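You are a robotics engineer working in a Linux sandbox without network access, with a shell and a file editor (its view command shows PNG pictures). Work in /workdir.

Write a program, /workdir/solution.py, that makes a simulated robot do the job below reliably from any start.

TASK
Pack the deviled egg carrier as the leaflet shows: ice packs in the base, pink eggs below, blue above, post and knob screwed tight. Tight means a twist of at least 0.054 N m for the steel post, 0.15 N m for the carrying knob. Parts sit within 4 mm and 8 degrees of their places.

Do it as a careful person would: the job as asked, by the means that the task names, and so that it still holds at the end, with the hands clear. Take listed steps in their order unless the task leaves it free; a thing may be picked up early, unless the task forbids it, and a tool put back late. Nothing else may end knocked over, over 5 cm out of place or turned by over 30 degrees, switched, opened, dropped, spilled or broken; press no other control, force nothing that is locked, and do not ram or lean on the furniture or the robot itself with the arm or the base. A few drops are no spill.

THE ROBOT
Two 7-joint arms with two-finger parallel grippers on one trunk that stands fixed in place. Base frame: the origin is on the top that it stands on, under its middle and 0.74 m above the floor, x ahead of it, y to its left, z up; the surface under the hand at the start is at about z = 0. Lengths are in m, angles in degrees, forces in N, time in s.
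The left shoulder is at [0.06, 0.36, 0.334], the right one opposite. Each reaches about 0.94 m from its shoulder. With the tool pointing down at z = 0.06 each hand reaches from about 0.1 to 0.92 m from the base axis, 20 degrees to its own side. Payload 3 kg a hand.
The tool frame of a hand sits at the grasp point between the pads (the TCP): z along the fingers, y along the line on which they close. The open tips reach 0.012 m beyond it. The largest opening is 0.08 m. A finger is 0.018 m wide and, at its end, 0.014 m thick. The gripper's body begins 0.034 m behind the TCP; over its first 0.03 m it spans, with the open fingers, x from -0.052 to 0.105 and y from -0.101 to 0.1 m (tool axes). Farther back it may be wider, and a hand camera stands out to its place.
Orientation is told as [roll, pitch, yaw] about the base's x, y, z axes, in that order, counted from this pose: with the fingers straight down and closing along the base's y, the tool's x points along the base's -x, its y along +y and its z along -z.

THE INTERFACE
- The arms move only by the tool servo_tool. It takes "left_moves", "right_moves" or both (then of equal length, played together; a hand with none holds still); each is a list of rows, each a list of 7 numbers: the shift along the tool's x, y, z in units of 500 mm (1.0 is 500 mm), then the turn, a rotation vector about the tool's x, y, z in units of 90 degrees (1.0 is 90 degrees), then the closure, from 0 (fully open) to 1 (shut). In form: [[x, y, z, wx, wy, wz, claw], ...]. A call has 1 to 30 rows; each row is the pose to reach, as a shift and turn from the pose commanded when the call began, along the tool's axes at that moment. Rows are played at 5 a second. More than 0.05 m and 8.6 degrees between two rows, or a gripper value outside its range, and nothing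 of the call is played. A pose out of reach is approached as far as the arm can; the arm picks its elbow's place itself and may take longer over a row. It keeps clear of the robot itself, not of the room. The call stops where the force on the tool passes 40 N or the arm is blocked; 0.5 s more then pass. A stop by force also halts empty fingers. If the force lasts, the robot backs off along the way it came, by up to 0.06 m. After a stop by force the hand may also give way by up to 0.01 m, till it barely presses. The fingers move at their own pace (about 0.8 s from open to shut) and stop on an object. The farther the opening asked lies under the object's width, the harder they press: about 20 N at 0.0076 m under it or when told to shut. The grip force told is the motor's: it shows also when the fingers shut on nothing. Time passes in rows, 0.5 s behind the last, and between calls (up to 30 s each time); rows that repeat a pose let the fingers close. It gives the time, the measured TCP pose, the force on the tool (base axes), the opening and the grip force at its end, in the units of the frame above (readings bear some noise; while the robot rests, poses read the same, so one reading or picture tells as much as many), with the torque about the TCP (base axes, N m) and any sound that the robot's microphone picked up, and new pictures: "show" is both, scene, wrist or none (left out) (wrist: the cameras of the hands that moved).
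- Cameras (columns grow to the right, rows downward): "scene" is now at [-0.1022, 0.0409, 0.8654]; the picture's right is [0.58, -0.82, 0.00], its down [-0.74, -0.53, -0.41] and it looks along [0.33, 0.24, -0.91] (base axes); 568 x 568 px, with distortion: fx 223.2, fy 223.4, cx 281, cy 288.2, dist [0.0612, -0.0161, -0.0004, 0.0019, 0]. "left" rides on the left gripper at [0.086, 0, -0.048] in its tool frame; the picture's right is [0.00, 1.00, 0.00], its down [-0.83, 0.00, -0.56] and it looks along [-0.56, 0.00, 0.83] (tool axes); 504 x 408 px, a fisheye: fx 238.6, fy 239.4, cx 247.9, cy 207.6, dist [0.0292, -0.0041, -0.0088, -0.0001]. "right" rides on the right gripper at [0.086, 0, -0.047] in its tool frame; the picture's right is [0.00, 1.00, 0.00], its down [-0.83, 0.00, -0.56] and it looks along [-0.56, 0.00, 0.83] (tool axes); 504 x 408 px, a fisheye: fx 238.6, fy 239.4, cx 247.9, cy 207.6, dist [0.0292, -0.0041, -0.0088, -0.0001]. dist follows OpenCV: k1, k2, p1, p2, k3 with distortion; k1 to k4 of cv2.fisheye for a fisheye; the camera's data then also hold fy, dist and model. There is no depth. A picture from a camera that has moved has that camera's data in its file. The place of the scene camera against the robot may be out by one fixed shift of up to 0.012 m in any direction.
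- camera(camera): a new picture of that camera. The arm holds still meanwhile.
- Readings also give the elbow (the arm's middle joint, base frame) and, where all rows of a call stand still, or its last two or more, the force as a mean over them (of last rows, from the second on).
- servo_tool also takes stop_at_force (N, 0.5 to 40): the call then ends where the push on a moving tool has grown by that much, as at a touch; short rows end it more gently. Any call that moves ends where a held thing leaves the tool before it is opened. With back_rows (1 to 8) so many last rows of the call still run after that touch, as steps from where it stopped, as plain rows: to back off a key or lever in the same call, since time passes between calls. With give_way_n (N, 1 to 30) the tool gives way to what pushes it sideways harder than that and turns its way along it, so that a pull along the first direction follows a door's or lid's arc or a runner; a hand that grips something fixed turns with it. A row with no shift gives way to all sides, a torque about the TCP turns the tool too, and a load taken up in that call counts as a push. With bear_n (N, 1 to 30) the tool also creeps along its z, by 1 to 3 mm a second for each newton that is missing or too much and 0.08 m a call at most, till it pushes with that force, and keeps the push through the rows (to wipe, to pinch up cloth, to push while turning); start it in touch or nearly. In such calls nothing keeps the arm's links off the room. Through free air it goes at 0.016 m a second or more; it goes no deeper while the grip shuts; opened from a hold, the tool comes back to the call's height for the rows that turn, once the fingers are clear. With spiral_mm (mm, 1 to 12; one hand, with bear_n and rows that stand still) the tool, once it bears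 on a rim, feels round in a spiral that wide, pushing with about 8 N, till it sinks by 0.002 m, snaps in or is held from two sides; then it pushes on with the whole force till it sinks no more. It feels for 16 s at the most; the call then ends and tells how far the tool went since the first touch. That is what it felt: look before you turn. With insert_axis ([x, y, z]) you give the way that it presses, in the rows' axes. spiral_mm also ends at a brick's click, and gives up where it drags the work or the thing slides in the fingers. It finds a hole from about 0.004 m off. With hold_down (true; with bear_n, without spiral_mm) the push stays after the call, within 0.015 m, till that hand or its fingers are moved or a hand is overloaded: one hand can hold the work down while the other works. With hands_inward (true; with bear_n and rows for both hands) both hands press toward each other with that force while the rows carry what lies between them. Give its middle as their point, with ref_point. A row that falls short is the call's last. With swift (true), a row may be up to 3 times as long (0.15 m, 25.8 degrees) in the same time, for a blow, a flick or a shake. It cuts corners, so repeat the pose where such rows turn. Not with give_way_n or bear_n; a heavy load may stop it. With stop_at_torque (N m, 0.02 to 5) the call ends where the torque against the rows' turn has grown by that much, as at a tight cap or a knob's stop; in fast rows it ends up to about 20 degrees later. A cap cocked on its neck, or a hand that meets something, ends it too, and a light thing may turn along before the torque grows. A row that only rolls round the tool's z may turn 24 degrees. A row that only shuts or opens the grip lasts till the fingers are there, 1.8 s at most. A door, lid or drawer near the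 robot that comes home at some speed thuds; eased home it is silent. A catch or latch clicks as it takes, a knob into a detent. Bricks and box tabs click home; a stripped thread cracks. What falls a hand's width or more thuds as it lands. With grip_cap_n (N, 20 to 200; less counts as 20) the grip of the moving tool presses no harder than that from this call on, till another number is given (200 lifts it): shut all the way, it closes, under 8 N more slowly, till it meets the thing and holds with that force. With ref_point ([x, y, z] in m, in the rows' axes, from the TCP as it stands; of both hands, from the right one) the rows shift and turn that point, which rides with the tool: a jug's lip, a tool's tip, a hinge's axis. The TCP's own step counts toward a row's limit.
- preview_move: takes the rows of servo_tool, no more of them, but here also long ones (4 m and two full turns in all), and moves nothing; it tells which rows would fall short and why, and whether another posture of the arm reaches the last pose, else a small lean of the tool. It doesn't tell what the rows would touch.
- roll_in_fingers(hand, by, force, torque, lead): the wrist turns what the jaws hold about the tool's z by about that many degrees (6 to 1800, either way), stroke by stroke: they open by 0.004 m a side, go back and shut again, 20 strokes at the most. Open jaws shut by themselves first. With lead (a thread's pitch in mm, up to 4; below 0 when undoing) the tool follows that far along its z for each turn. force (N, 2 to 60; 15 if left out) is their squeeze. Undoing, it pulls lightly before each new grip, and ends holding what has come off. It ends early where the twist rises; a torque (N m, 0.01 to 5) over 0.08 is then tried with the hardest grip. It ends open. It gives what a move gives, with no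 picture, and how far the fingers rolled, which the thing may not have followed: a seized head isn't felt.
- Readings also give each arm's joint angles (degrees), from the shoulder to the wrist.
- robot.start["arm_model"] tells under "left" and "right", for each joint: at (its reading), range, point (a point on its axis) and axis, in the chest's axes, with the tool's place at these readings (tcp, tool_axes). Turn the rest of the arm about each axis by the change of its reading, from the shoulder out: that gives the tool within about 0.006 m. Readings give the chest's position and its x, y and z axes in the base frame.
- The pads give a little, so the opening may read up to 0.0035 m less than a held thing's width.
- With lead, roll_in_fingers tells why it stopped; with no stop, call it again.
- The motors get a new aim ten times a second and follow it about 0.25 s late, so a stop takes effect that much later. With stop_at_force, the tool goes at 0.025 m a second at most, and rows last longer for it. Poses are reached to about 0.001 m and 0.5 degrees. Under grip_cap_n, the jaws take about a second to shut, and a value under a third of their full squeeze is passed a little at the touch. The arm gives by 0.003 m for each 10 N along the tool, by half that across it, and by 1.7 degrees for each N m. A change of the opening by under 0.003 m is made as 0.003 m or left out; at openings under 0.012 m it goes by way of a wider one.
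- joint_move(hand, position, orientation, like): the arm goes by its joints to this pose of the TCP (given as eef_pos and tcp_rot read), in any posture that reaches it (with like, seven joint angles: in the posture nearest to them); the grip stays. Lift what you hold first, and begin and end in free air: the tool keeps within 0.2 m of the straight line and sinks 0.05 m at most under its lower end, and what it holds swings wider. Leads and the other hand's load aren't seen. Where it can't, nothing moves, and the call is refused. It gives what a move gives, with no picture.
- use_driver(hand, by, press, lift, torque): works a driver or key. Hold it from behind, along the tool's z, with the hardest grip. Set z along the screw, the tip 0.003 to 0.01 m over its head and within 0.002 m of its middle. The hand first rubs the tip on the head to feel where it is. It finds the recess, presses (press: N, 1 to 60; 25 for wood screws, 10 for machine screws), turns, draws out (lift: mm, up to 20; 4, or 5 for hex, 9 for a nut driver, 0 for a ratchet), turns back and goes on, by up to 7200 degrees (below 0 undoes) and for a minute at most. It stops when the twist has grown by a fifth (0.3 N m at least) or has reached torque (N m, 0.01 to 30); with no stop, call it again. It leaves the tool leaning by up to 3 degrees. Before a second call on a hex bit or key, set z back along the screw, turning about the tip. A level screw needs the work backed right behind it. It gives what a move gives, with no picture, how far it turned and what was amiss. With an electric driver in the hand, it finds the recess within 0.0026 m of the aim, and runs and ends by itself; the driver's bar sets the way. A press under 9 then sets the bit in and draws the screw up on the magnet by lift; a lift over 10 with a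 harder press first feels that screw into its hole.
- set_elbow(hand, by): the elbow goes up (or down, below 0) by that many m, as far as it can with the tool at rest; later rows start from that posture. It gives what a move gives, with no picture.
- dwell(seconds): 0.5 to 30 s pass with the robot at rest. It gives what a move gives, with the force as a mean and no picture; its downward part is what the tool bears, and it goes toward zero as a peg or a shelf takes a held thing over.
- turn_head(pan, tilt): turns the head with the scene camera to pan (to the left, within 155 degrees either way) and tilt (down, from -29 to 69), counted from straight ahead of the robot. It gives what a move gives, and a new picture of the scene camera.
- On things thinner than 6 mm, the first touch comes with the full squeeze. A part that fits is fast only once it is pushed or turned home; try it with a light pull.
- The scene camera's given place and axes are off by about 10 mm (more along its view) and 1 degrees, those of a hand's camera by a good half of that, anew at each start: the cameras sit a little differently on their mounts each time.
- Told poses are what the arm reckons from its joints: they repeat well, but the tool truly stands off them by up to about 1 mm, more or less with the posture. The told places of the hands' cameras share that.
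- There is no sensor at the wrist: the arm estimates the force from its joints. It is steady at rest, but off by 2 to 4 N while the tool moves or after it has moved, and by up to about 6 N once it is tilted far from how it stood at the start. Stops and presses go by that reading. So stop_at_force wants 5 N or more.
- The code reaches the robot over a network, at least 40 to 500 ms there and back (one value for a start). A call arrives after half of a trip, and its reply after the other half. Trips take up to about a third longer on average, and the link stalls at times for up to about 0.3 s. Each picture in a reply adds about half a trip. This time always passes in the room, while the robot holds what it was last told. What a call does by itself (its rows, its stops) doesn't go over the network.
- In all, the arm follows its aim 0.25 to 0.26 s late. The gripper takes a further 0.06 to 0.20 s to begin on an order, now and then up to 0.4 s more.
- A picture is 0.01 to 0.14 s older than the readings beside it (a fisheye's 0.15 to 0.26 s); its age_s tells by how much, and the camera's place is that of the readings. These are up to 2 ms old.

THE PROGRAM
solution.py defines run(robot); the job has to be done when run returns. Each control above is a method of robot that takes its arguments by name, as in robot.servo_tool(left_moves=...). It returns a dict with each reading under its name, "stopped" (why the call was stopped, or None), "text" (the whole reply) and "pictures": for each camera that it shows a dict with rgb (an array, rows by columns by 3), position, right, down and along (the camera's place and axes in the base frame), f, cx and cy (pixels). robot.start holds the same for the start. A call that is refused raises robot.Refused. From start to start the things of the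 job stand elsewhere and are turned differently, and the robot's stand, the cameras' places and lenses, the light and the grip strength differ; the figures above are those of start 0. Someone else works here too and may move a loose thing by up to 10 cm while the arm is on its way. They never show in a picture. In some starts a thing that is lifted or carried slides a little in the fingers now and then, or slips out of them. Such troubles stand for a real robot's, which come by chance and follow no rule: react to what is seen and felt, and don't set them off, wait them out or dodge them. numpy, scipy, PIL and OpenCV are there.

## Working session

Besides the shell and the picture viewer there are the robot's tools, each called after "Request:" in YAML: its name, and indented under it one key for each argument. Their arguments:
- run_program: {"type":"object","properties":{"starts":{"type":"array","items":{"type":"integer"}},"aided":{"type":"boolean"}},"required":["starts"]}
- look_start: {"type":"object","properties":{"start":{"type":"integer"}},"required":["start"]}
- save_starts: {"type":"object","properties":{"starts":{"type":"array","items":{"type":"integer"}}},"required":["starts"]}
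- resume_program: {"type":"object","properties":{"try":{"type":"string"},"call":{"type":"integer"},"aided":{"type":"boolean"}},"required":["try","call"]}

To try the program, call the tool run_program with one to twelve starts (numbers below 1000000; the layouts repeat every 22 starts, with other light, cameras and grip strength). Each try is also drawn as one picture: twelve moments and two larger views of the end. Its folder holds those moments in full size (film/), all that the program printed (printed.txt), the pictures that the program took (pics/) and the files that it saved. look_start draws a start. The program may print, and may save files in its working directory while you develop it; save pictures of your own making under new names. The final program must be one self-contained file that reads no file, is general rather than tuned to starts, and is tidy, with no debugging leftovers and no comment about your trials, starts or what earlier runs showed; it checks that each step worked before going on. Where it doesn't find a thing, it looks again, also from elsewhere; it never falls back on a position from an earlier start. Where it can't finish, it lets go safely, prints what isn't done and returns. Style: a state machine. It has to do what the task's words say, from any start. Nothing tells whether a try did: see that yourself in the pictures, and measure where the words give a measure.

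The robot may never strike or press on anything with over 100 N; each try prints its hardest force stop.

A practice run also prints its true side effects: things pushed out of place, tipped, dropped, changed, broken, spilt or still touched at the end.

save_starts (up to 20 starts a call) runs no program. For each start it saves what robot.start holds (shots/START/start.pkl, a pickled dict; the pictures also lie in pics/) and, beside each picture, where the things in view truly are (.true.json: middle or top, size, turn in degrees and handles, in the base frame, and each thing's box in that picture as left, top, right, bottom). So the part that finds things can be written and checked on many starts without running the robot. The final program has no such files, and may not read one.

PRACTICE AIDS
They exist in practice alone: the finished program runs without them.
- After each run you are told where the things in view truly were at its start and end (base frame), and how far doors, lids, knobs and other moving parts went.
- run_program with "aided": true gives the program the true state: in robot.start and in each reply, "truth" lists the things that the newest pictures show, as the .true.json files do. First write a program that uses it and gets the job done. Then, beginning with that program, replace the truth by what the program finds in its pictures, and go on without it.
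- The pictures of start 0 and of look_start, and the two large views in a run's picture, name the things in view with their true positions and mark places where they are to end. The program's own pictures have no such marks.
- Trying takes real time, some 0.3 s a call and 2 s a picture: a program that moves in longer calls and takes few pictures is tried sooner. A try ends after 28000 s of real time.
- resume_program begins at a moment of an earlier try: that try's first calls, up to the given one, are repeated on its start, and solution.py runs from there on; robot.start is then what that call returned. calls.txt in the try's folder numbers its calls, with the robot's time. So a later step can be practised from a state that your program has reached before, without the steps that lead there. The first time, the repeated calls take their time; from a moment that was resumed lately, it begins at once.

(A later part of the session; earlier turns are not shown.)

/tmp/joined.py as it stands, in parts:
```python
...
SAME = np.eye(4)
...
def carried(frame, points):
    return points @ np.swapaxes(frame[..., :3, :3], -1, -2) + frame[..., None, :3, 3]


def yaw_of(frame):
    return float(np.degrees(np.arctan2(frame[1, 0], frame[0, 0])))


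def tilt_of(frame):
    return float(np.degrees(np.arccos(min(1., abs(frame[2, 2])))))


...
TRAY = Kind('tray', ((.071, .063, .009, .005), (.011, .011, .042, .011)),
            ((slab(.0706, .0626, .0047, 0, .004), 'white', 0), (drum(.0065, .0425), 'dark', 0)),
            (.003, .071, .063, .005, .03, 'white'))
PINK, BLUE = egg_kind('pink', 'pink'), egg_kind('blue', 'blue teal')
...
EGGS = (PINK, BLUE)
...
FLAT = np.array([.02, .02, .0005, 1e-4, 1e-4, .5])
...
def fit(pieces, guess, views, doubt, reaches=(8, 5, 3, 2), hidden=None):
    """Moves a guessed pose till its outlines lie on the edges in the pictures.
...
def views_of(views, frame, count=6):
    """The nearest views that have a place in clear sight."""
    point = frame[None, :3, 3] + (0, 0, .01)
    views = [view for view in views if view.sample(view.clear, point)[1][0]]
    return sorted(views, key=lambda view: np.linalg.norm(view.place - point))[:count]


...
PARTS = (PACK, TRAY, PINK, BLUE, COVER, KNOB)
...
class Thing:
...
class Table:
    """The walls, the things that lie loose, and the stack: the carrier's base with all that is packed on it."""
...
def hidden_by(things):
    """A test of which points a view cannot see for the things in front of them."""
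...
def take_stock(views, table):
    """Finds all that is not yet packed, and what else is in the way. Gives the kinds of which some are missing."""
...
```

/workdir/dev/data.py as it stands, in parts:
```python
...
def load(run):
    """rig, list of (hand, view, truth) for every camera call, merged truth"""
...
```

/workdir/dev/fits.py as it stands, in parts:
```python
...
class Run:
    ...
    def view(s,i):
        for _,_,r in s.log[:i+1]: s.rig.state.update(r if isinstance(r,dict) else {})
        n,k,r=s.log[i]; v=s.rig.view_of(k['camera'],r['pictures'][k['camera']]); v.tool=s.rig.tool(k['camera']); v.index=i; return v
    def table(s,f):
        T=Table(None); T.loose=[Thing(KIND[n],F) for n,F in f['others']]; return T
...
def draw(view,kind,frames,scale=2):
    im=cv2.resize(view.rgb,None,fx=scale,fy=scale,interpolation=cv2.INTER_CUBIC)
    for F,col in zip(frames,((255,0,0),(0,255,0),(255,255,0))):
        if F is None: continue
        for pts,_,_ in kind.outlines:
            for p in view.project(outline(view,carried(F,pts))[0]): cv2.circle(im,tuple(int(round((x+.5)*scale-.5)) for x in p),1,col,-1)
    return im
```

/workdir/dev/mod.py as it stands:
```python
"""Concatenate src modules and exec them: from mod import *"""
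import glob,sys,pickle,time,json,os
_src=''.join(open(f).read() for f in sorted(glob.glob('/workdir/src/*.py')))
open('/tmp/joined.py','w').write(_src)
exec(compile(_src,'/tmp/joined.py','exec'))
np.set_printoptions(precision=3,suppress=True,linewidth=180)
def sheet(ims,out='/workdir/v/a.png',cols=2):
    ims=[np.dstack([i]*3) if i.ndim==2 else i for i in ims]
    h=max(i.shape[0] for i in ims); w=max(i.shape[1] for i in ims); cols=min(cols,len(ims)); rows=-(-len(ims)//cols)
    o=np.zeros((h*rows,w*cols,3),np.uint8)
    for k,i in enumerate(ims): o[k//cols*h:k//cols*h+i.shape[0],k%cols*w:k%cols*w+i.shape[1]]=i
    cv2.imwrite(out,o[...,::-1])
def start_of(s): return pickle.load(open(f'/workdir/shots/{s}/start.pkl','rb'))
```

View /workdir/v/a.png

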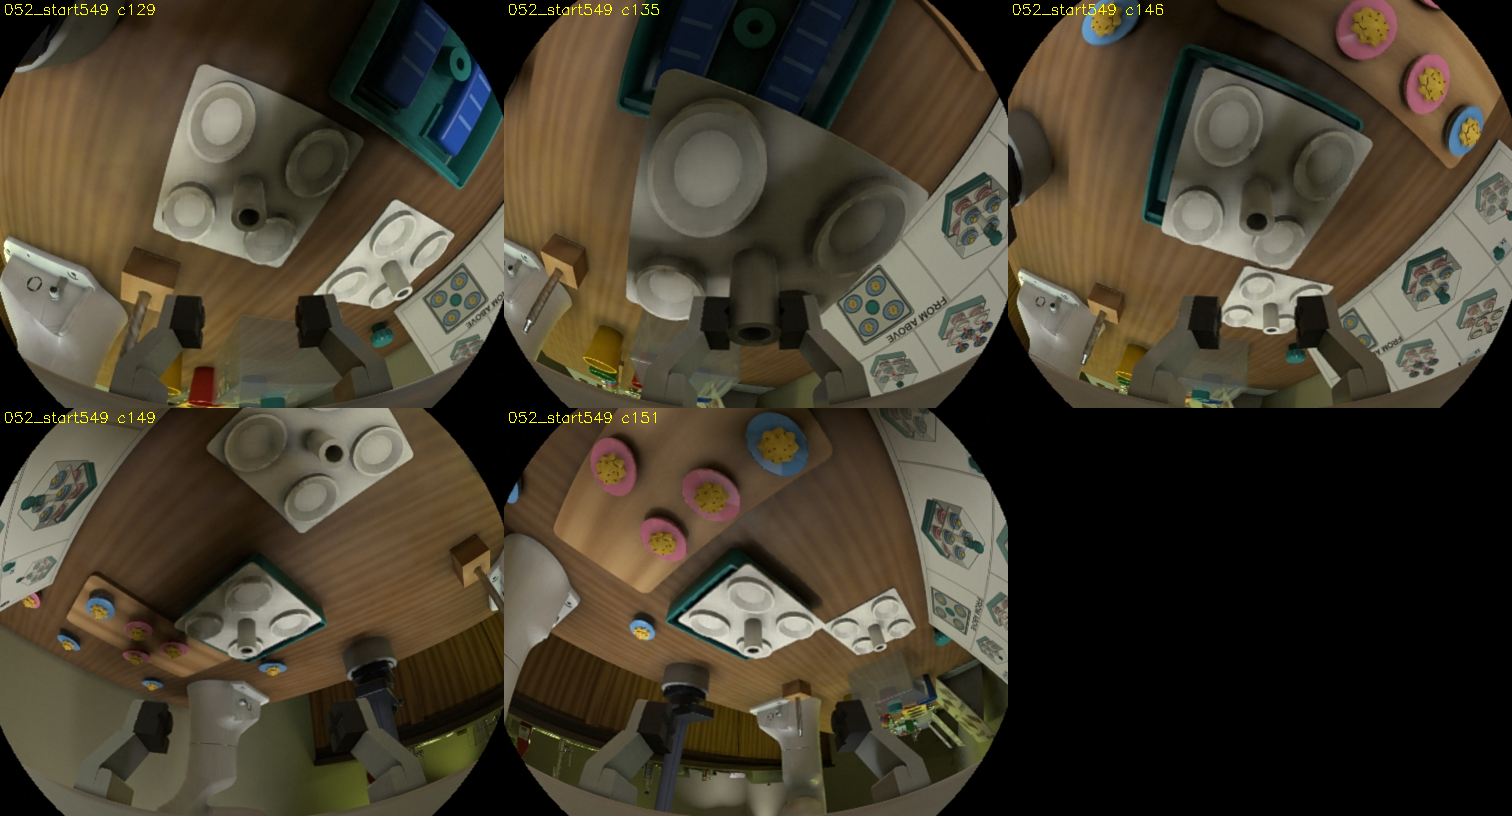

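```bash
cd /workdir && sed -n 1,14p runs/052_start549/notes.txt; python3 dev/calls.py 052_start549 92 124 | cut -c1-150; python3 - <<'E'
import sys; sys.path.insert(0,'dev')
from fits import *
R=Run('052_start549')
for f in R.fits:
    if f['kind']=='base' and f['views'][0] and f['views'][0]<200: print(f['state'],f['views'],f['guess'][:2,3].round(4),round(yaw_of(f['guess']),1),'->',None if f['out'] is None else (f['out'][:2,3].round(4),round(yaw_of(f['out']),1)))
E
```

```text
  44    79 s  PLAN right ice pack at [ 0.368  0.108 -0.   ] lean 15 width 0.029 cost 0.9 
  66   119 s     off by [ 0.8 -0.8 -0.8] mm, turned -0.2, tilted 0.6 True
  66   119 s     off by [ 0.8 -0.8 -0.8] mm, turned -0.2, tilted 0.6 True
  66   119 s  ice pack is in place
  66   119 s  PLAN left ice pack at [ 0.433  0.1   -0.   ] lean 10 width 0.029 cost 3.8 to [ 0.479 -0.284]
  86   147 s  ice pack is set down elsewhere
  86   147 s  PLAN right ice pack at [ 0.507 -0.286 -0.   ] lean 0 width 0.029 cost 1.3 
 107   184 s     off by [ 0.9 -0.8 -0.9] mm, turned 0.2, tilted 1.9 True
 107   184 s     off by [ 0.9 -0.8 -0.9] mm, turned 0.2, tilted 1.9 True
 107   184 s  ice pack is in place
 107   184 s  PLAN left tray at [ 0.186 -0.08   0.   ] lean 0 width 0.020 cost 0.3 
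 115   196 s  PLAN left tray at [ 0.186 -0.08   0.   ] lean 0 width 0.020 cost 0.3 
 123   206 s  PLAN left tray at [ 0.186 -0.08   0.   ] lean 0 width 0.020 cost 0.3 
 151   261 s  trouble in check: the lower tray is not seen in its place
92 cam
93 161 joint r  p [480.6, -285.6, 56.9] [0.0, 0.1, -179.3] F [0.2, -1.3, 0.5] w41.4 g0.1  
94 164 servo r 5r [0, 0, 35] w41 stop7.0 p [480.4, -285.7, 22.5] [0.0, 0.1, -179.3] F [1.6, -1.5, 1.4] w41.4 g0.1  
95 164 servo r 1r [0, 0, 0] w0  p [480.4, -285.7, 21.1] [0.0, 0.2, -179.8] F [1.5, -1.6, 1.3] w29.2 g41.4  
96 166 servo r 5r [0, 0, -40] w0  p [479.8, -285.8, 61.2] [0.0, 0.1, -179.8] F [-0.1, -0.8, 0.0] w29.2 g40.5  
97 168 joint r  p [479.2, -286.1, 210.9] [0.0, -0.1, -179.8] F [0.7, -0.5, 0.2] w29.2 g41.1  
98 172 joint r  p [287.3, 114.9, 81.5] [-15.1, 0.1, 94.2] F [1.5, -2.8, 0.1] w29.2 g41.1  
99 cam
100 173 joint r  p [287.4, 115.0, 81.0] [-15.1, 0.0, 93.7] F [1.2, -1.7, -0.3] w29.2 g40.9  
101 174 servo r 2r [-2, -2, -7] w0  p [287.0, 117.3, 88.8] [-15.0, -4.1, 94.1] F [1.4, -1.9, -0.1] w29.2 g40.9  
102 177 servo r 6r [4, 13, 49] w0 stop7.0 p [287.0, 117.3, 37.7] [-15.0, -4.1, 94.1] F [0.2, 0.0, 0.8] w29.2 g41.1  
103 181 servo r 16r [5, 5, 4] w0 stop14.0 p [283.7, 113.4, 32.2] [-15.1, -0.1, 94.0] F [1.9, -0.8, -0.3] w29.2 g40.7  
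104 182 servo r 1r [0, 0, 0] w34  p [283.9, 113.4, 32.3] [-15.2, 0.5, 94.0] F [0.8, -1.6, -0.1] w34.5 g0.7  
105 183 servo r 4r [0, 0, -30] w34  p [276.0, 112.0, 60.5] [-15.1, 0.4, 94.0] F [0.9, -1.8, 0.1] w34.3 g0.1  
106 184 joint r  p [264.2, 112.3, 105.0] [-15.1, 0.4, 94.0] F [-0.4, -0.1, -0.9] w34.3 g0.1  
107 cam
108 188 servo r 1r [0, 0, 0] w0  p [264.2, 112.5, 104.9] [-15.1, 0.4, 94.0] F [-0.3, -0.2, -0.6] w0.0 g30.0  
109 190 joint r  p [223.8, 83.4, 112.8] [0.1, 0.0, 109.7] F [-0.1, -0.4, 0.6] w0.0 g29.0  
110 cam
111 191 joint r  p [223.6, 83.0, 63.0] [0.1, 0.0, 109.6] F [-0.7, -1.9, 1.9] w0.0 g30.1  
112 193 servo r 5r [0, 0, 27] w0 stop7.0 p [223.7, 83.1, 38.3] [0.1, 0.0, 109.1] F [1.1, -2.9, 6.6] w0.0 g29.5  
113 193 servo r 1r [0, 0, 0] w0  p [223.7, 83.2, 38.3] [0.1, 0.0, 109.1] F [0.8, -2.8, 6.9] w0.0 g29.9  
114 195 servo r 4r [0, 0, -30] w0  p [223.8, 82.6, 65.9] [0.1, 0.0, 109.1] F [0.7, -0.9, 1.6] w0.0 g29.5  
115 196 joint r  p [223.5, 83.3, 113.0] [0.1, 0.0, 109.1] F [0.6, 0.0, -0.6] w0.0 g29.6  
116 199 joint r  p [291.7, 88.0, 112.8] [0.3, 0.0, 109.1] F [1.4, -1.8, 0.1] w0.0 g30.0  
117 cam
118 200 joint r  p [292.6, 88.2, 62.6] [0.2, 0.1, 109.1] F [-0.2, -1.2, 0.6] w0.0 g30.1  
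119 202 servo r 5r [0, 0, 27] w0 stop7.0 p [292.6, 88.1, 38.4] [-0.3, 0.2, 109.6] F [0.8, -0.2, 1.2] w0.0 g30.0 stopped in row 5 (right hand): the for
120 203 servo r 3r [0, 0, 3] w0 stop7.0 p [293.0, 88.3, 38.4] [-0.1, -0.3, 109.2] F [1.4, 0.5, 4.7] w0.0 g29.6  
121 204 servo r 1r [0, 0, 0] w0  p [293.0, 88.3, 38.4] [-0.1, -0.3, 109.2] F [1.4, 0.7, 4.5] w0.0 g29.9  
122 205 servo r 3r [0, 0, -30] w0  p [292.6, 86.8, 65.5] [-0.1, -0.3, 109.1] F [0.8, -1.1, 0.3] w0.0 g29.6  
123 206 joint r  p [293.2, 87.8, 113.3] [-0.1, -0.3, 109.1] F [1.7, -0.4, 0.5] w0.0 g29.8  
124 210 joint r  p [549.7, -178.1, 358.9] [-0.8, 0.2, 54.3] F [-0.2, -0.3, 1.7] w0.0 g29.7  
look_for_guide [59] [0.258 0.092] 93.8 -> (array([0.258, 0.091]), 93.9)
look_at_seat [66] [0.258 0.091] 93.9 -> (array([0.259, 0.087]), 93.9)
look_for_guide [99] [0.259 0.087] 93.9 -> (array([0.259, 0.088]), 94.0)
look_at_seat [107] [0.259 0.088] 94.0 -> (array([0.258, 0.086]), 94.5)
press [110] [0.258 0.086] 94.5 -> (array([0.258, 0.085]), 94.4)
press [117] [0.258 0.085] 94.4 -> (array([0.259, 0.085]), 94.3)
look_for_guide [135] [0.259 0.085] 94.3 -> (array([0.26 , 0.087]), 93.7)
look_at_seat [146, 149, 151] [0.259 0.086] 94.0 -> (array([0.244, 0.091]), 94.0)
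look_for_guide [187] [0.245 0.089] 94.5 -> (array([0.243, 0.089]), 94.0)
look_at_seat [196, 199, 201] [0.244 0.089] 94.3 -> (array([0.244, 0.089]), 93.2)
```

```bash
cd /workdir && python3 dev/calls.py 052_start522 376 386 | cut -c1-150; python3 - <<'E'
import sys; sys.path.insert(0,'dev')
from fits import *
R=Run('052_start522'); ims=[]
for f in R.fits:
    if f['kind']=='tray' and f['views'][0] and 330<f['views'][0]<470: print(f['state'],f['views'],f['guess'][:3,3].round(4),round(yaw_of(f['guess']),1),'->',None if f['out'] is None else (f['out'][:2,3].round(4),round(yaw_of(f['out']),1)))
    if f['kind']=='tray' and f['views'][0] in (381,369,368): ims.append(draw(R.view(f['views'][0]),TRAY,[f['guess'],f['out']],scale=1.5))
sheet(ims,cols=2)
E
```

```text
376 781 dwell l  p [243.5, 570.1, 29.9] [0.0, 14.9, 127.0] F [-0.2, -0.8, 0.4] w38.4 g0.3  
377 783 dwell l  p [243.5, 570.1, 29.9] [0.0, 14.9, 127.0] F [-0.2, -0.9, 0.4] w38.4 g0.8  
378 784 servo l 5r [10, 0, -39] w38  p [243.2, 569.5, 69.8] [0.0, 14.9, 127.0] F [1.1, 0.0, 0.6] w38.4 g1.1  
379 788 joint l  p [373.3, 412.4, 231.0] [0.2, 15.0, -90.7] F [1.5, 0.1, 0.2] w38.4 g0.7  
380 790 joint l  p [373.3, 413.0, 140.6] [0.0, 15.0, -90.9] F [0.8, 1.0, -0.2] w38.4 g1.3  
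381 cam
382 792 joint l  p [372.9, 412.8, 180.4] [0.0, 14.9, -90.8] F [1.8, 0.5, 0.8] w38.4 g1.0  
383 794 joint l  p [372.7, 412.4, 360.0] [0.1, 15.0, -90.7] F [1.0, -0.1, -0.1] w38.4 g1.1  
384 798 joint l  p [244.1, 569.0, 69.9] [0.2, 14.9, 128.2] F [0.7, 0.3, 1.0] w38.4 g0.8  
385 799 servo l 2r [-1, -1, 0] w38  p [243.8, 569.9, 69.7] [-0.4, 14.9, 127.0] F [0.6, 0.5, 0.3] w38.4 g0.9  
386 802 servo l 6r [-10, 0, 39] w38 stop7.0 p [243.9, 570.2, 29.4] [0.2, 15.4, 126.7] F [0.2, 0.2, 1.7] w38.4 g1.1  
look_for_guide [343] [0.409 0.453 0.07 ] 88.6 -> (array([0.409, 0.452]), 88.7)
look_at_seat [349] [0.409 0.452 0.07 ] 88.7 -> (array([0.409, 0.452]), 88.6)
look_for_guide [362] [0.409 0.452 0.07 ] 88.6 -> (array([0.41 , 0.452]), 88.9)
look_at_seat [369] [0.41  0.452 0.07 ] 88.9 -> (array([0.41 , 0.451]), 89.0)
look_for_guide [381] [0.41  0.451 0.07 ] 89.0 -> None
look_for_guide [435] [0.409 0.453 0.07 ] 89.1 -> (array([0.408, 0.453]), 89.3)
look_at_seat [441] [0.408 0.453 0.07 ] 89.3 -> (array([0.409, 0.451]), 89.0)
look_for_guide [457] [0.409 0.451 0.07 ] 89.0 -> (array([0.41 , 0.452]), 89.0)
look_at_seat [464] [0.41  0.452 0.07 ] 89.0 -> (array([0.41 , 0.451]), 89.0)
square_up [468, 472] [0.41  0.452 0.07 ] 88.3 -> (array([0.41 , 0.452]), 89.4)
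```

View /workdir/v/a.png

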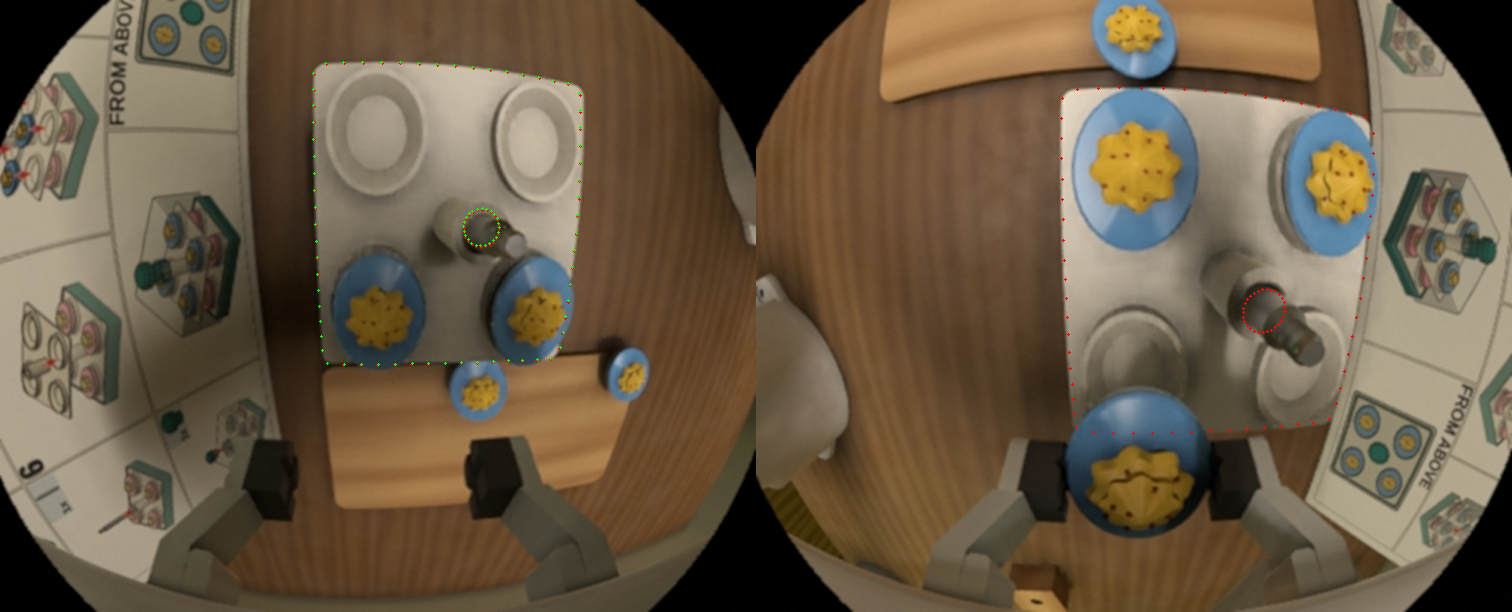

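```bash
cd /workdir && cat > dev/t_agree.py <<'E'
import sys; sys.path.insert(0,'/workdir/dev')
from fits import *
import collections
res=collections.defaultdict(list)
for d in sorted(sum((glob.glob('/workdir/runs/'+p) for p in sys.argv[1].split(',')),[])):
    R=Run(os.path.basename(d))
    for f in R.fits:
        if None in f['views'] or not f['views'] or (len(sys.argv)>2 and f['kind']!=sys.argv[2]): continue
        kind=KIND[f['kind']]; views=[R.view(i) for i in f['views']]; a=list(f['args'])+[None]*3
        doubt=FLAT if a[0] is None else a[0]; pivot=SAME if a[1] is None else a[1]; turns=f['kw'].get('turns') or a[2] or [SAME]
        back,hidden=np.linalg.inv(pivot),hidden_by(R.table(f).loose)
        pieces=[(carried(back,p),l,r) for p,l,r in kind.outlines]
        F,ag,n=max([fit(pieces,f['guess']@pivot@t,views,doubt,hidden=hidden) for t in turns],key=lambda t:t[1])
        res[f['state'],f['kind']].append((round(ag,2),n,d[-3:],f['views'][0]))
for k,v in sorted(res.items()): print(k,len(v),'median',np.median([x[0] for x in v]),sorted(v)[:4])
E
timeout 550 python3 dev/t_agree.py '052_*,049_*'
```

```text
('finish', 'base') 14 median 0.76 [(0.66, 70, '613', 596), (0.68, 71, '451', 514), (0.69, 59, '586', 517), (0.71, 59, '474', 527)]
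('finish', 'knob') 14 median 0.73 [(0.68, 68, '641', 576), (0.7, 61, '381', 503), (0.71, 70, '428', 494), (0.72, 61, '474', 527)]
('in_hand', 'base') 24 median 0.74 [(0.6, 42, '405', 142), (0.65, 40, '641', 146), (0.66, 44, '474', 141), (0.66, 44, '474', 141)]
('in_hand', 'blue egg') 129 median 0.61 [(0.06, 96, '613', 389), (0.37, 106, '613', 429), (0.38, 96, '334', 318), (0.41, 96, '334', 318)]
('in_hand', 'cover') 28 median 0.6 [(0.45, 73, '522', 484), (0.48, 73, '522', 484), (0.48, 84, '613', 495), (0.52, 82, '428', 414)]
('in_hand', 'ice pack') 82 median 0.89 [(0.45, 42, '522', 96), (0.53, 43, '522', 96), (0.57, 42, '405', 51), (0.66, 38, '358', 90)]
('in_hand', 'knob') 37 median 0.44 [(0.0, 19, '334', 401), (0.14, 36, '499', 446), (0.19, 37, '474', 486), (0.28, 18, '451', 461)]
('in_hand', 'pink egg') 117 median 0.57 [(0.0, 84, '586', 232), (0.0, 98, '613', 204), (0.09, 99, '641', 280), (0.11, 98, '641', 247)]
('in_hand', 'post') 21 median 0.44 [(0.05, 41, '586', 293), (0.14, 42, '641', 358), (0.15, 41, '358', 240), (0.2, 46, '613', 300)]
('in_hand', 'tray') 70 median 0.67 [(0.54, 71, '586', 331), (0.54, 72, '586', 331), (0.56, 66, '358', 280), (0.56, 71, '641', 416)]
('look_at_seat', 'base') 57 median 0.92 [(0.54, 74, '428', 283), (0.61, 186, '549', 146), (0.71, 59, '522', 62), (0.73, 59, '451', 134)]
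('look_at_seat', 'blue egg') 57 median 0.95 [(0.7, 250, '549', 426), (0.84, 106, '358', 357), (0.86, 104, '499', 354), (0.89, 105, '358', 334)]
('look_at_seat', 'ice pack') 28 median 0.78 [(0.45, 64, '334', 60), (0.48, 64, '613', 65), (0.52, 64, '586', 63), (0.64, 64, '358', 61)]
('look_at_seat', 'pink egg') 58 median 0.96 [(0.53, 107, '641', 254), (0.59, 269, '641', 254), (0.85, 104, '499', 194), (0.86, 104, '613', 290)]
('look_at_seat', 'tray') 144 median 0.81 [(0.34, 232, '549', 146), (0.41, 74, '522', 349), (0.46, 167, '549', 426), (0.5, 66, '334', 325)]
('look_for_guide', 'base') 71 median 0.95 [(0.0, 0, '334', 383), (0.0, 0, '358', 410), (0.0, 0, '381', 414), (0.0, 0, '405', 530)]
('look_for_guide', 'cover') 14 median 0.78 [(0.69, 108, '428', 460), (0.71, 99, '334', 420), (0.71, 105, '451', 480), (0.73, 105, '641', 542)]
('look_for_guide', 'tray') 128 median 0.94 [(0.32, 66, '522', 381), (0.47, 59, '334', 338), (0.49, 37, '522', 435), (0.51, 61, '451', 390)]
('press', 'base') 29 median 0.91 [(0.66, 56, '358', 115), (0.76, 55, '474', 151), (0.78, 54, '428', 114), (0.8, 54, '522', 122)]
('put', 'base') 12 median 0.98 [(0.66, 56, '358', 112), (0.87, 55, '474', 148), (0.91, 57, '405', 149), (0.96, 54, '451', 154)]
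('put', 'blue egg') 7 median 0.95 [(0.64, 104, '381', 139), (0.71, 103, '474', 130), (0.89, 104, '405', 131), (0.95, 106, '474', 425)]
('put', 'ice pack') 13 median 0.88 [(0.64, 64, '405', 58), (0.69, 64, '381', 81), (0.72, 64, '334', 78), (0.73, 64, '358', 80)]
('put', 'knob') 7 median 0.93 [(0.64, 61, '499', 453), (0.66, 62, '428', 449), (0.67, 61, '334', 408), (0.93, 60, '613', 549)]
('put', 'pink egg') 2 median 0.97 [(0.94, 107, '557', 204), (1.0, 106, '381', 120)]
('put', 'tray') 6 median 0.98 [(0.62, 80, '358', 286), (0.83, 82, '522', 305), (0.97, 80, '499', 307), (0.99, 85, '334', 119)]
('screw', 'cover') 28 median 0.685 [(0.49, 101, '641', 552), (0.5, 98, '613', 572), (0.5, 101, '451', 490), (0.52, 102, '522', 510)]
('screw', 'tray') 28 median 0.86 [(0.77, 57, '381', 278), (0.8, 56, '474', 306), (0.8, 60, '451', 294), (0.81, 54, '405', 305)]
('square_up', 'base') 21 median 0.88 [(0.61, 76, '613', 479), (0.71, 75, '405', 460), (0.77, 75, '428', 399), (0.84, 74, '557', 535)]
('square_up', 'tray') 21 median 0.77 [(0.65, 103, '428', 399), (0.67, 97, '613', 479), (0.71, 103, '549', 435), (0.73, 101, '641', 506)]
('take', 'base') 13 median 0.98 [(0.93, 54, '499', 119), (0.93, 56, '405', 136), (0.93, 56, '428', 97), (0.96, 54, '451', 140)]
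('take', 'block') 15 median 0.96 [(0.61, 54, '557', 356), (0.75, 55, '381', 263), (0.79, 57, '522', 253), (0.85, 52, '549', 287)]
('take', 'blue egg') 66 median 0.96 [(0.0, 107, '428', 310), (0.67, 103, '381', 124), (0.74, 106, '613', 420), (0.83, 104, '474', 113)]
('take', 'cover') 14 median 0.845 [(0.73, 122, '358', 403), (0.81, 123, '522', 477), (0.82, 118, '381', 408), (0.84, 116, '549', 440)]
('take', 'ice pack') 47 median 0.92 [(0.73, 64, '381', 66), (0.75, 64, '334', 65), (0.77, 64, '522', 85), (0.81, 64, '405', 64)]
('take', 'knob') 23 median 0.9 [(0.0, 64, '381', 428), (0.61, 61, '499', 439), (0.68, 62, '549', 456), (0.7, 60, '334', 395)]
('take', 'pink egg') 63 median 0.95 [(0.36, 107, '641', 238), (0.43, 106, '641', 235), (0.51, 105, '641', 265), (0.68, 97, '613', 274)]
('take', 'tray') 35 median 0.99 [(0.77, 82, '358', 273), (0.86, 85, '522', 152), (0.87, 82, '522', 292), (0.89, 85, '334', 130)]
```

```bash
cd /workdir && sed -n 14,34p runs/052_start641/notes.txt; python3 - <<'E'
import sys; sys.path.insert(0,'dev')
from fits import *
R=Run('052_start641'); ims=[]
for f in R.fits:
    if f['kind']=='pink egg' and f['views'][0] and 230<f['views'][0]<330 and len(f['views'])==1:
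        print(f['state'],f['views'],f['guess'][:3,3].round(4),round(yaw_of(f['guess']),1),round(tilt_of(f['guess']),1),'->',None if f['out'] is None else (f['out'][:3,3].round(4),round(yaw_of(f['out']),1),round(tilt_of(f['out']),1)))
        if f['views'][0] not in [i for i,_ in ims]: ims.append((f['views'][0],draw(R.view(f['views'][0]),PINK,[f['guess'],f['out']],scale=1)))
sheet([im for _,im in ims],cols=3)
E
```

```text
 154   256 s  base is set down elsewhere
 154   256 s  PLAN left tray at [ 0.385  0.275 -0.   ] lean 0 width 0.020 cost 0.2 
 162   267 s  PLAN left tray at [ 0.385  0.275 -0.   ] lean 0 width 0.020 cost 0.2 
 170   277 s  PLAN left tray at [ 0.385  0.275 -0.   ] lean 0 width 0.020 cost 0.2 
 195   318 s     off by [0.2 0.5 0.1] mm, turned 0.8, tilted 0.2 True
 195   318 s  lower tray is in place
 195   318 s  PLAN left pink egg at [0.185 0.754 0.   ] lean 0 width 0.041 cost 0.6 
 213   345 s     off by [-0.7  0.2 -0.5] mm, turned 1.3, tilted 0.5 True
 213   345 s     off by [-0.7  0.2 -0.5] mm, turned 1.3, tilted 0.5 True
 213   345 s  pink egg is in place
 213   345 s  PLAN left pink egg at [0.15  0.562 0.   ] lean 30 width 0.041 cost 2.0 
 232   370 s     off by [-0.2  1.2 -1.3] mm, turned 0.8, tilted 0.2 True
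 232   370 s     off by [-0.2  1.2 -1.3] mm, turned 0.8, tilted 0.2 True
 232   370 s  pink egg is in place
 232   370 s  PLAN left pink egg at [0.469 0.72  0.   ] lean 0 width 0.042 cost 2.5 
 235   373 s  PLAN left pink egg at [0.468 0.719 0.   ] lean 0 width 0.054 cost 1.8 
 254   397 s     off by [ 0.9  3.3 -0.6] mm, turned 1.9, tilted 1.1 False
 258   404 s     off by [-0.1  3.3  0.8] mm, turned 6.0, tilted 0.8 False
 258   404 s  trouble in check: the pink egg does not sit right
 258   404 s  PLAN right pink egg at [0.371 0.422 0.032] lean 15 width 0.041 cost 1.6 
 280   434 s  trouble in take: the pink egg has slipped out of the fingers
look_at_seat [232] [0.446 0.499 0.031] 89.7 0.0 -> (array([0.445, 0.499, 0.03 ]), 90.5, 0.2)
take [235] [0.469 0.72  0.   ] 18.3 0.0 -> (array([0.468, 0.719, 0.   ]), 5.8, 0.0)
take [238] [0.468 0.719 0.   ] 5.8 0.0 -> (array([0.466, 0.718, 0.   ]), 3.5, 0.0)
in_hand [247] [0.374 0.421 0.079] -90.4 0.2 -> None
look_at_seat [254] [0.374 0.422 0.031] 89.5 0.0 -> (array([0.371, 0.422, 0.03 ]), 91.4, 1.1)
take [265] [0.371 0.421 0.032] 95.6 0.8 -> (array([0.369, 0.423, 0.032]), 89.5, 0.8)
in_hand [280] [0.37  0.424 0.076] 89.3 0.9 -> None
take [314] [0.364 0.422 0.035] 99.7 23.2 -> (array([0.363, 0.423, 0.035]), 95.5, 24.6)
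in_hand [322] [0.374 0.421 0.079] 89.3 0.2 -> (array([0.374, 0.422, 0.077]), 89.6, 1.8)
in_hand [322] [0.374 0.421 0.079] 89.3 0.2 -> (array([0.372, 0.422, 0.079]), 89.3, 1.8)
look_at_seat [329] [0.373 0.422 0.031] 89.4 0.0 -> (array([0.373, 0.423, 0.03 ]), 89.0, 0.1)
```

View /workdir/v/a.png

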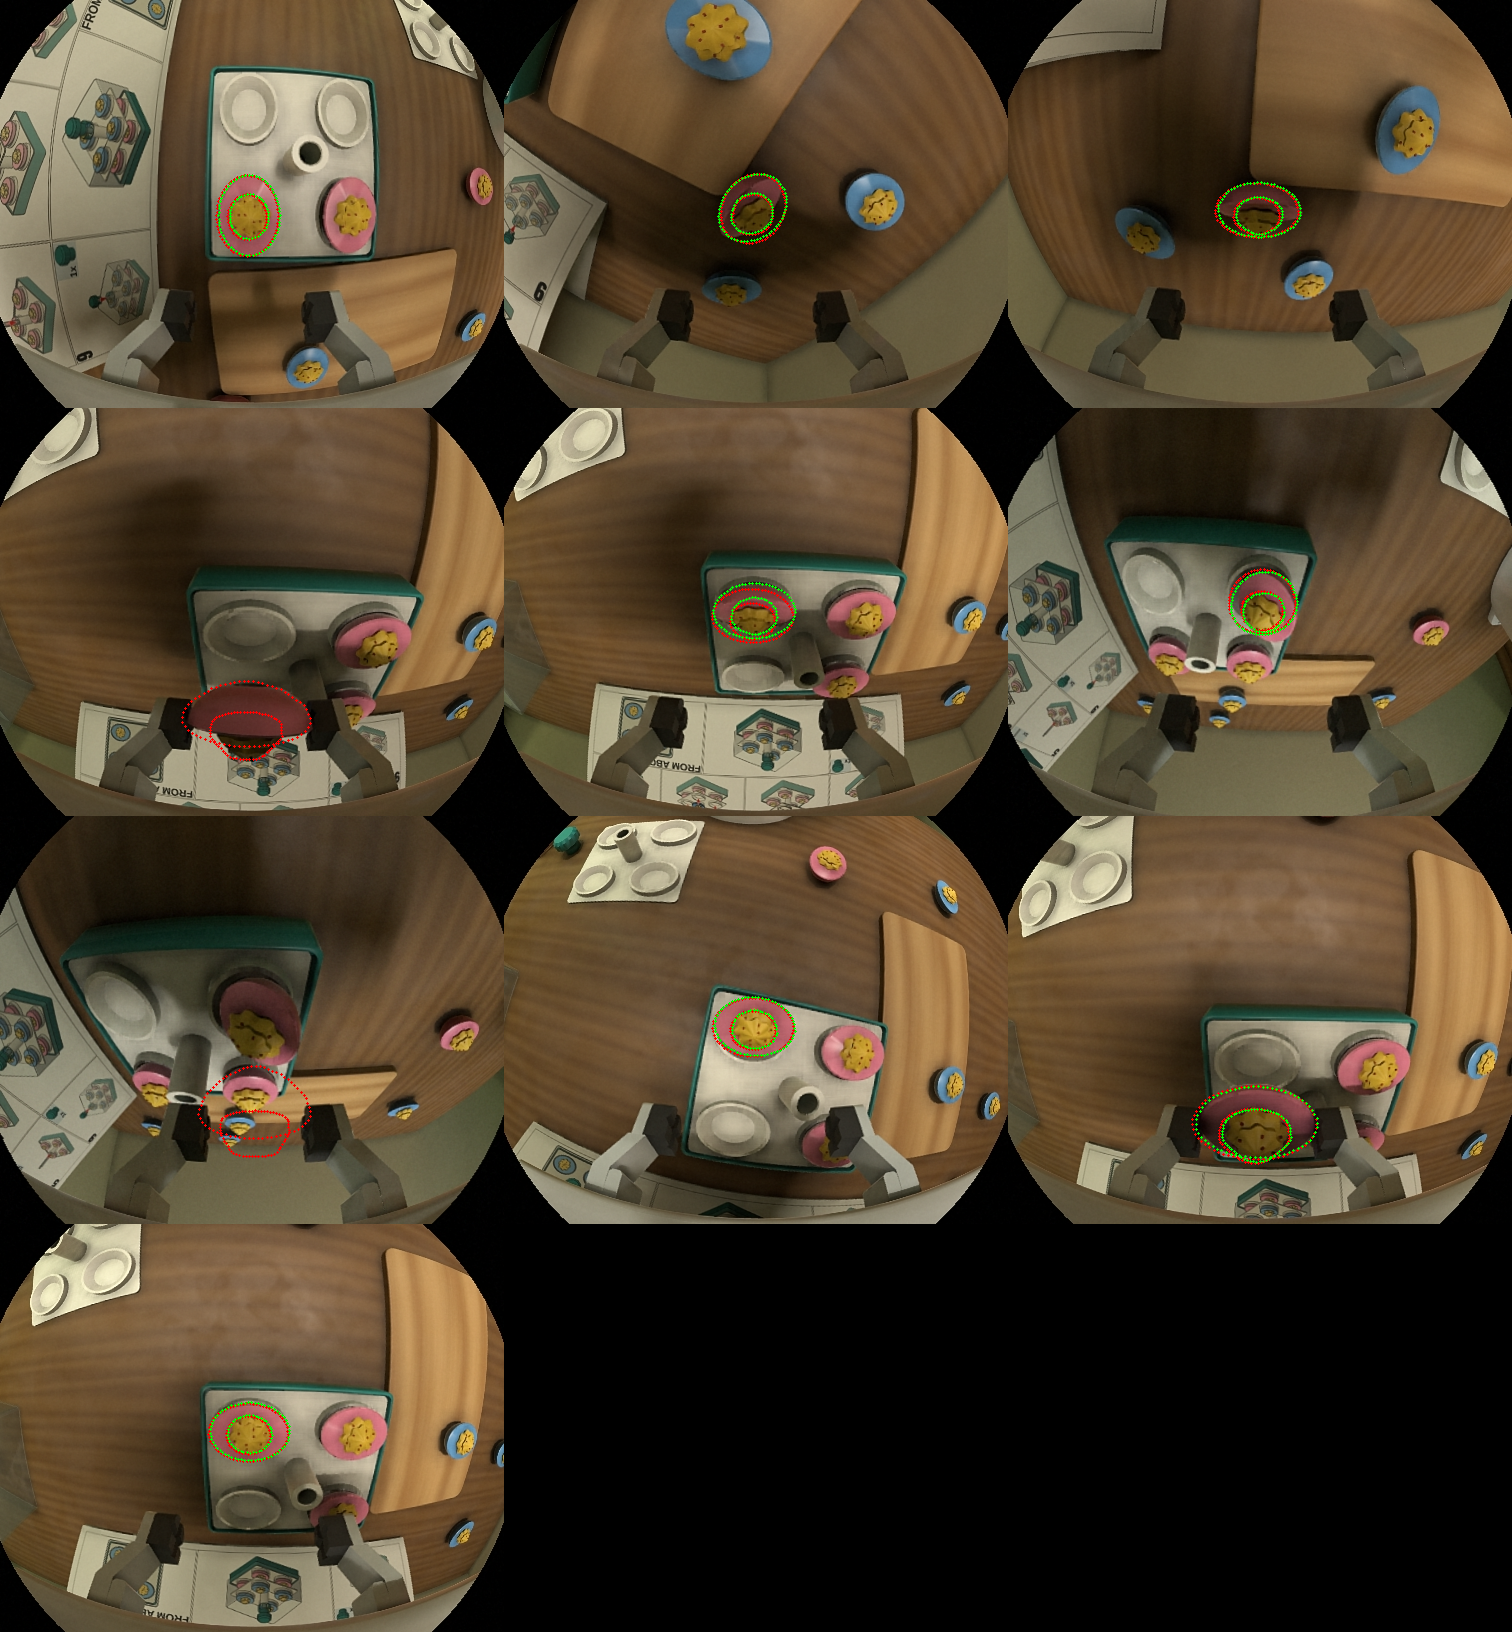

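```bash
cd /workdir && cat dev/t_stock.py; python3 - <<'E'
import sys; sys.path.insert(0,'dev')
from fits import *
import json
for n in range(22):
    T={}
    for f in glob.glob(f'/workdir/shots/{n}/pics/*.true.json'):
        for t in json.load(open(f))['things']:
            if t['tilt']>2 and 'leaflet' not in t['name']: T[t['name'],tuple(t['centre'])]=t['tilt']
    if T: print(n,T)
for d in sorted(glob.glob('runs/052_*')+glob.glob('runs/049_*')):
    m=pickle.load(open(d+'/dev.pkl','rb'))['marks'][0][1]
    print(d[5:],int(d.split('start')[1])%22,[(t['kind'],np.round(np.array(t['frame'])[:3,3],3).tolist(),round(tilt_of(np.array(t['frame'])))) for t in m['loose'] if tilt_of(np.array(t['frame']))>1])
E
```

```text
"""t_stock.py GLOB: the first survey's stock: anything missing or raised"""
import sys; sys.path.insert(0,'/workdir/dev')
from fits import *
for d in sorted(sum((glob.glob('/workdir/runs/'+g) for g in sys.argv[1].split(',')),[])):
    if not os.path.exists(d+'/dev.pkl'): continue
    name=os.path.basename(d); R=Run(name); idx=[i for i,(n,k,r) in enumerate(R.log) if n=='camera'][:12]; views=[R.view(i) for i in idx]
    tb=Table(np.array(R.dev['marks'][0][1]['walls'])); missing=take_stock(views,tb); zs={}
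    for th in tb.loose:
        if th.kind in (PACK,TRAY,COVER,KNOB): zs.setdefault(th.kind.name[:4],[]).append(round(fit(th.kind.outlines,th.frame,views_of(views,th.frame),freedom(th.kind),(8,6,5,3,2,2))[0][2,3]*1000,1))
    print(name,[k.name for k in missing],{k:[float(x) for x in v] for k,v in zs.items()},flush=True)
3 {('pink deviled egg', (0.467, 0.716, 0.018)): 38, ('blue deviled egg', (0.44, 0.535, 0.018)): 38}
4 {('pink deviled egg', (0.158, 0.643, 0.019)): 38}
7 {('pink deviled egg', (0.418, 0.242, 0.019)): 45}
8 {('blue deviled egg', (0.249, 0.422, 0.018)): 26}
9 {('blue deviled egg', (0.416, 0.241, 0.02)): 31}
12 {('blue deviled egg', (0.474, 0.439, 0.018)): 35}
13 {('blue deviled egg', (0.421, 0.239, 0.018)): 38}
17 {('blue deviled egg', (0.399, 0.361, 0.018)): 35}
20 {('pink deviled egg', (0.204, 0.778, 0.02)): 32}
049_start334 4 [('pink egg', [0.167, 0.641, 0.005], 38)]
049_start358 6 []
049_start381 7 [('pink egg', [0.417, 0.253, 0.008], 47)]
049_start405 9 [('blue egg', [0.415, 0.25, 0.005], 34)]
049_start428 10 []
049_start451 11 []
049_start474 12 [('blue egg', [0.471, 0.448, 0.006], 39)]
052_start334 4 [('pink egg', [0.167, 0.641, 0.006], 39)]
052_start499 15 [('knob', [0.212, 0.183, 0.004], 19)]
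052_start522 16 []
052_start549 21 []
052_start557 7 [('pink egg', [0.417, 0.254, 0.008], 47)]
052_start586 14 []
052_start613 19 []
052_start641 3 [('pink egg', [0.466, 0.706, 0.007], 38), ('blue egg', [0.438, 0.546, 0.007], 41)]
```

```bash
cd /workdir && cat >> dev/fits.py <<'E'
def surveys(R):
    used={i for f in R.fits for i in f['views']}; groups=[[]]
    for i,(n,k,r) in enumerate(R.log):
        if n=='camera' and k['camera']!='scene':
            if i in used or (groups[-1] and i-groups[-1][-1]>9): groups.append([])
            if i not in used: groups[-1].append(i)
    return [g[:12] for g in groups if len(g)>=9]
E
cat > dev/t_tilt.py <<'E'
"""t_tilt.py GLOB: in every survey, the eggs' tilt and agreement, and other parts that are taken to be raised"""
import sys; sys.path.insert(0,'/workdir/dev')
from fits import *
import time
for d in sorted(sum((glob.glob('/workdir/runs/'+g) for g in sys.argv[1].split(',')),[])):
    if not os.path.exists(d+'/dev.pkl'): continue
    name=os.path.basename(d); R=Run(name); marks=R.dev['marks']
    if not marks: continue
    for g in surveys(R):
        t=R.log[g[-1]][2]['time']; after=[m for s,m in marks if s>=t]
        if not after or len(after[0]['stack'])>12: continue
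        m=after[0]; views=[R.view(i) for i in g]; tb=Table(np.array(m['walls'])); t0=time.process_time()
        if len(m['stack'])>1: tb.stack=[Thing(KIND[x['kind']],np.array(x['frame'])) for x in m['stack']]
        missing=take_stock(views,tb); t0=time.process_time()-t0; out=[]
        for th in tb.loose:
            if th.kind in PARTS:
                ag=fit(th.kind.outlines,th.frame,views_of(views,th.frame),FLAT*.001,(2,))[1]
                if tilt_of(th.frame)>1 or (th.kind in EGGS and ag<.75): out.append('%s %s t%.0f a%.2f'%(th.kind.name[:4],(th.frame[:3,3]*1000).round().astype(int).tolist(),tilt_of(th.frame),ag))
        print(name,int(name.split('start')[1])%22,g[0],'%.0fs'%t0,[k.name for k in missing],' | '.join(out),flush=True)
E
timeout 550 python3 dev/t_tilt.py '052_*,049_*,044_*'
```

```text
Traceback (most recent call last):
  File "/workdir/dev/t_tilt.py", line 10, in <module>
    t=R.log[g[-1]][2]['time']; after=[m for s,m in marks if s>=t]
      ~~~~~~~~~~~~~~~^^^^^^^^
KeyError: 'time'
```

```bash
cd /workdir && sed -i "s/t=R.log\[g\[-1\]\]\[2\]\['time'\]/t=R.log[g[-1]-1][2]['time']/" dev/t_tilt.py && nproc && (timeout 550 python3 dev/t_tilt.py '052_*,049_*' > v/t1.txt & timeout 550 python3 dev/t_tilt.py '044_*' > v/t2.txt; wait; cat v/t1.txt v/t2.txt)
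```

```text
2
049_start334 4 4 6s [] pink [167, 641, 5] t38 a0.70
049_start334 4 53 6s [] pink [169, 641, 8] t40 a0.71
049_start334 4 130 6s [] pink [165, 643, 5] t33 a0.64
049_start334 4 173 6s [] pink [167, 641, 5] t38 a0.66
049_start358 6 4 6s [] blue [534, 807, 0] t0 a0.68
049_start381 7 3 5s [] pink [417, 253, 8] t47 a0.78
049_start405 9 3 6s [] blue [415, 250, 5] t34 a0.85
049_start428 10 4 6s [] blue [608, 710, 0] t0 a0.63
049_start428 10 312 4s [] blue [607, 710, 0] t0 a0.64
049_start451 11 4 6s [] 
049_start451 11 91 6s [] 
049_start474 12 4 5s [] blue [471, 447, 6] t38 a0.81
052_start334 4 4 6s [] pink [167, 641, 6] t39 a0.71
052_start499 15 4 6s [] knob [212, 183, 4] t19 a0.78
052_start499 15 74 5s [] 
052_start522 16 4 6s [] pink [474, 759, 0] t0 a0.72
052_start522 16 391 4s [] blue [376, 569, 9] t0 a0.75
052_start549 21 4 5s [] 
052_start549 21 153 5s [] blue [99, 160, 0] t0 a0.70
052_start557 7 4 5s [] pink [417, 254, 8] t47 a0.80
052_start557 7 55 5s [] pink [417, 253, 8] t47 a0.85
052_start557 7 92 6s [] pink [418, 253, 7] t45 a0.88
052_start557 7 365 4s [] 
052_start586 14 4 7s [] 
052_start586 14 237 5s [] 
052_start613 19 4 6s [] blue [379, 756, 0] t0 a0.71 | blue [543, 722, 0] t0 a0.68
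052_start613 19 208 5s [] pink [413, 544, 4] t30 a0.77 | blue [545, 721, 0] t0 a0.73
052_start613 19 393 4s [] 
052_start641 3 4 6s [] pink [465, 705, 7] t38 a0.69 | blue [438, 546, 7] t41 a0.79
052_start641 3 72 6s [] pink [469, 720, 0] t0 a0.50 | blue [438, 545, 6] t37 a0.73
052_start641 3 287 7s [] pink [364, 422, 35] t23 a0.84 | blue [419, 783, 0] t15 a0.87
044_start0 0 4 6s [] 
044_start0 0 183 5s [] pink [297, 647, 10] t0 a0.73
044_start1 1 4 5s [] pink [77, 198, 0] t0 a0.74
044_start13 13 4 6s [] blue [422, 250, 7] t40 a0.80
044_start13 13 416 3s [] 
044_start17 17 4 6s [] blue [398, 352, 7] t38 a0.76
044_start17 17 120 5s [] blue [398, 351, 8] t38 a0.70
044_start18 18 4 6s [] 
044_start18 18 214 5s [] blue [528, 466, 0] t0 a0.75
044_start2 2 4 6s [] pink [522, 770, 0] t0 a0.74
044_start2 2 61 6s [] 
044_start2 2 119 6s [] 
044_start2 2 153 6s [] 
044_start20 20 4 6s [] pink [213, 777, 8] t35 a0.76 | blue [536, 849, 0] t0 a0.67
044_start3 3 3 6s [] pink [467, 706, 8] t39 a0.61 | blue [438, 546, 8] t41 a0.78
044_start5 5 3 5s [] 
044_start5 5 161 5s [] pink [595, 366, 0] t0 a0.74
044_start5 5 245 5s [] 
044_start8 8 4 5s [] blue [247, 415, 5] t29 a0.80
```

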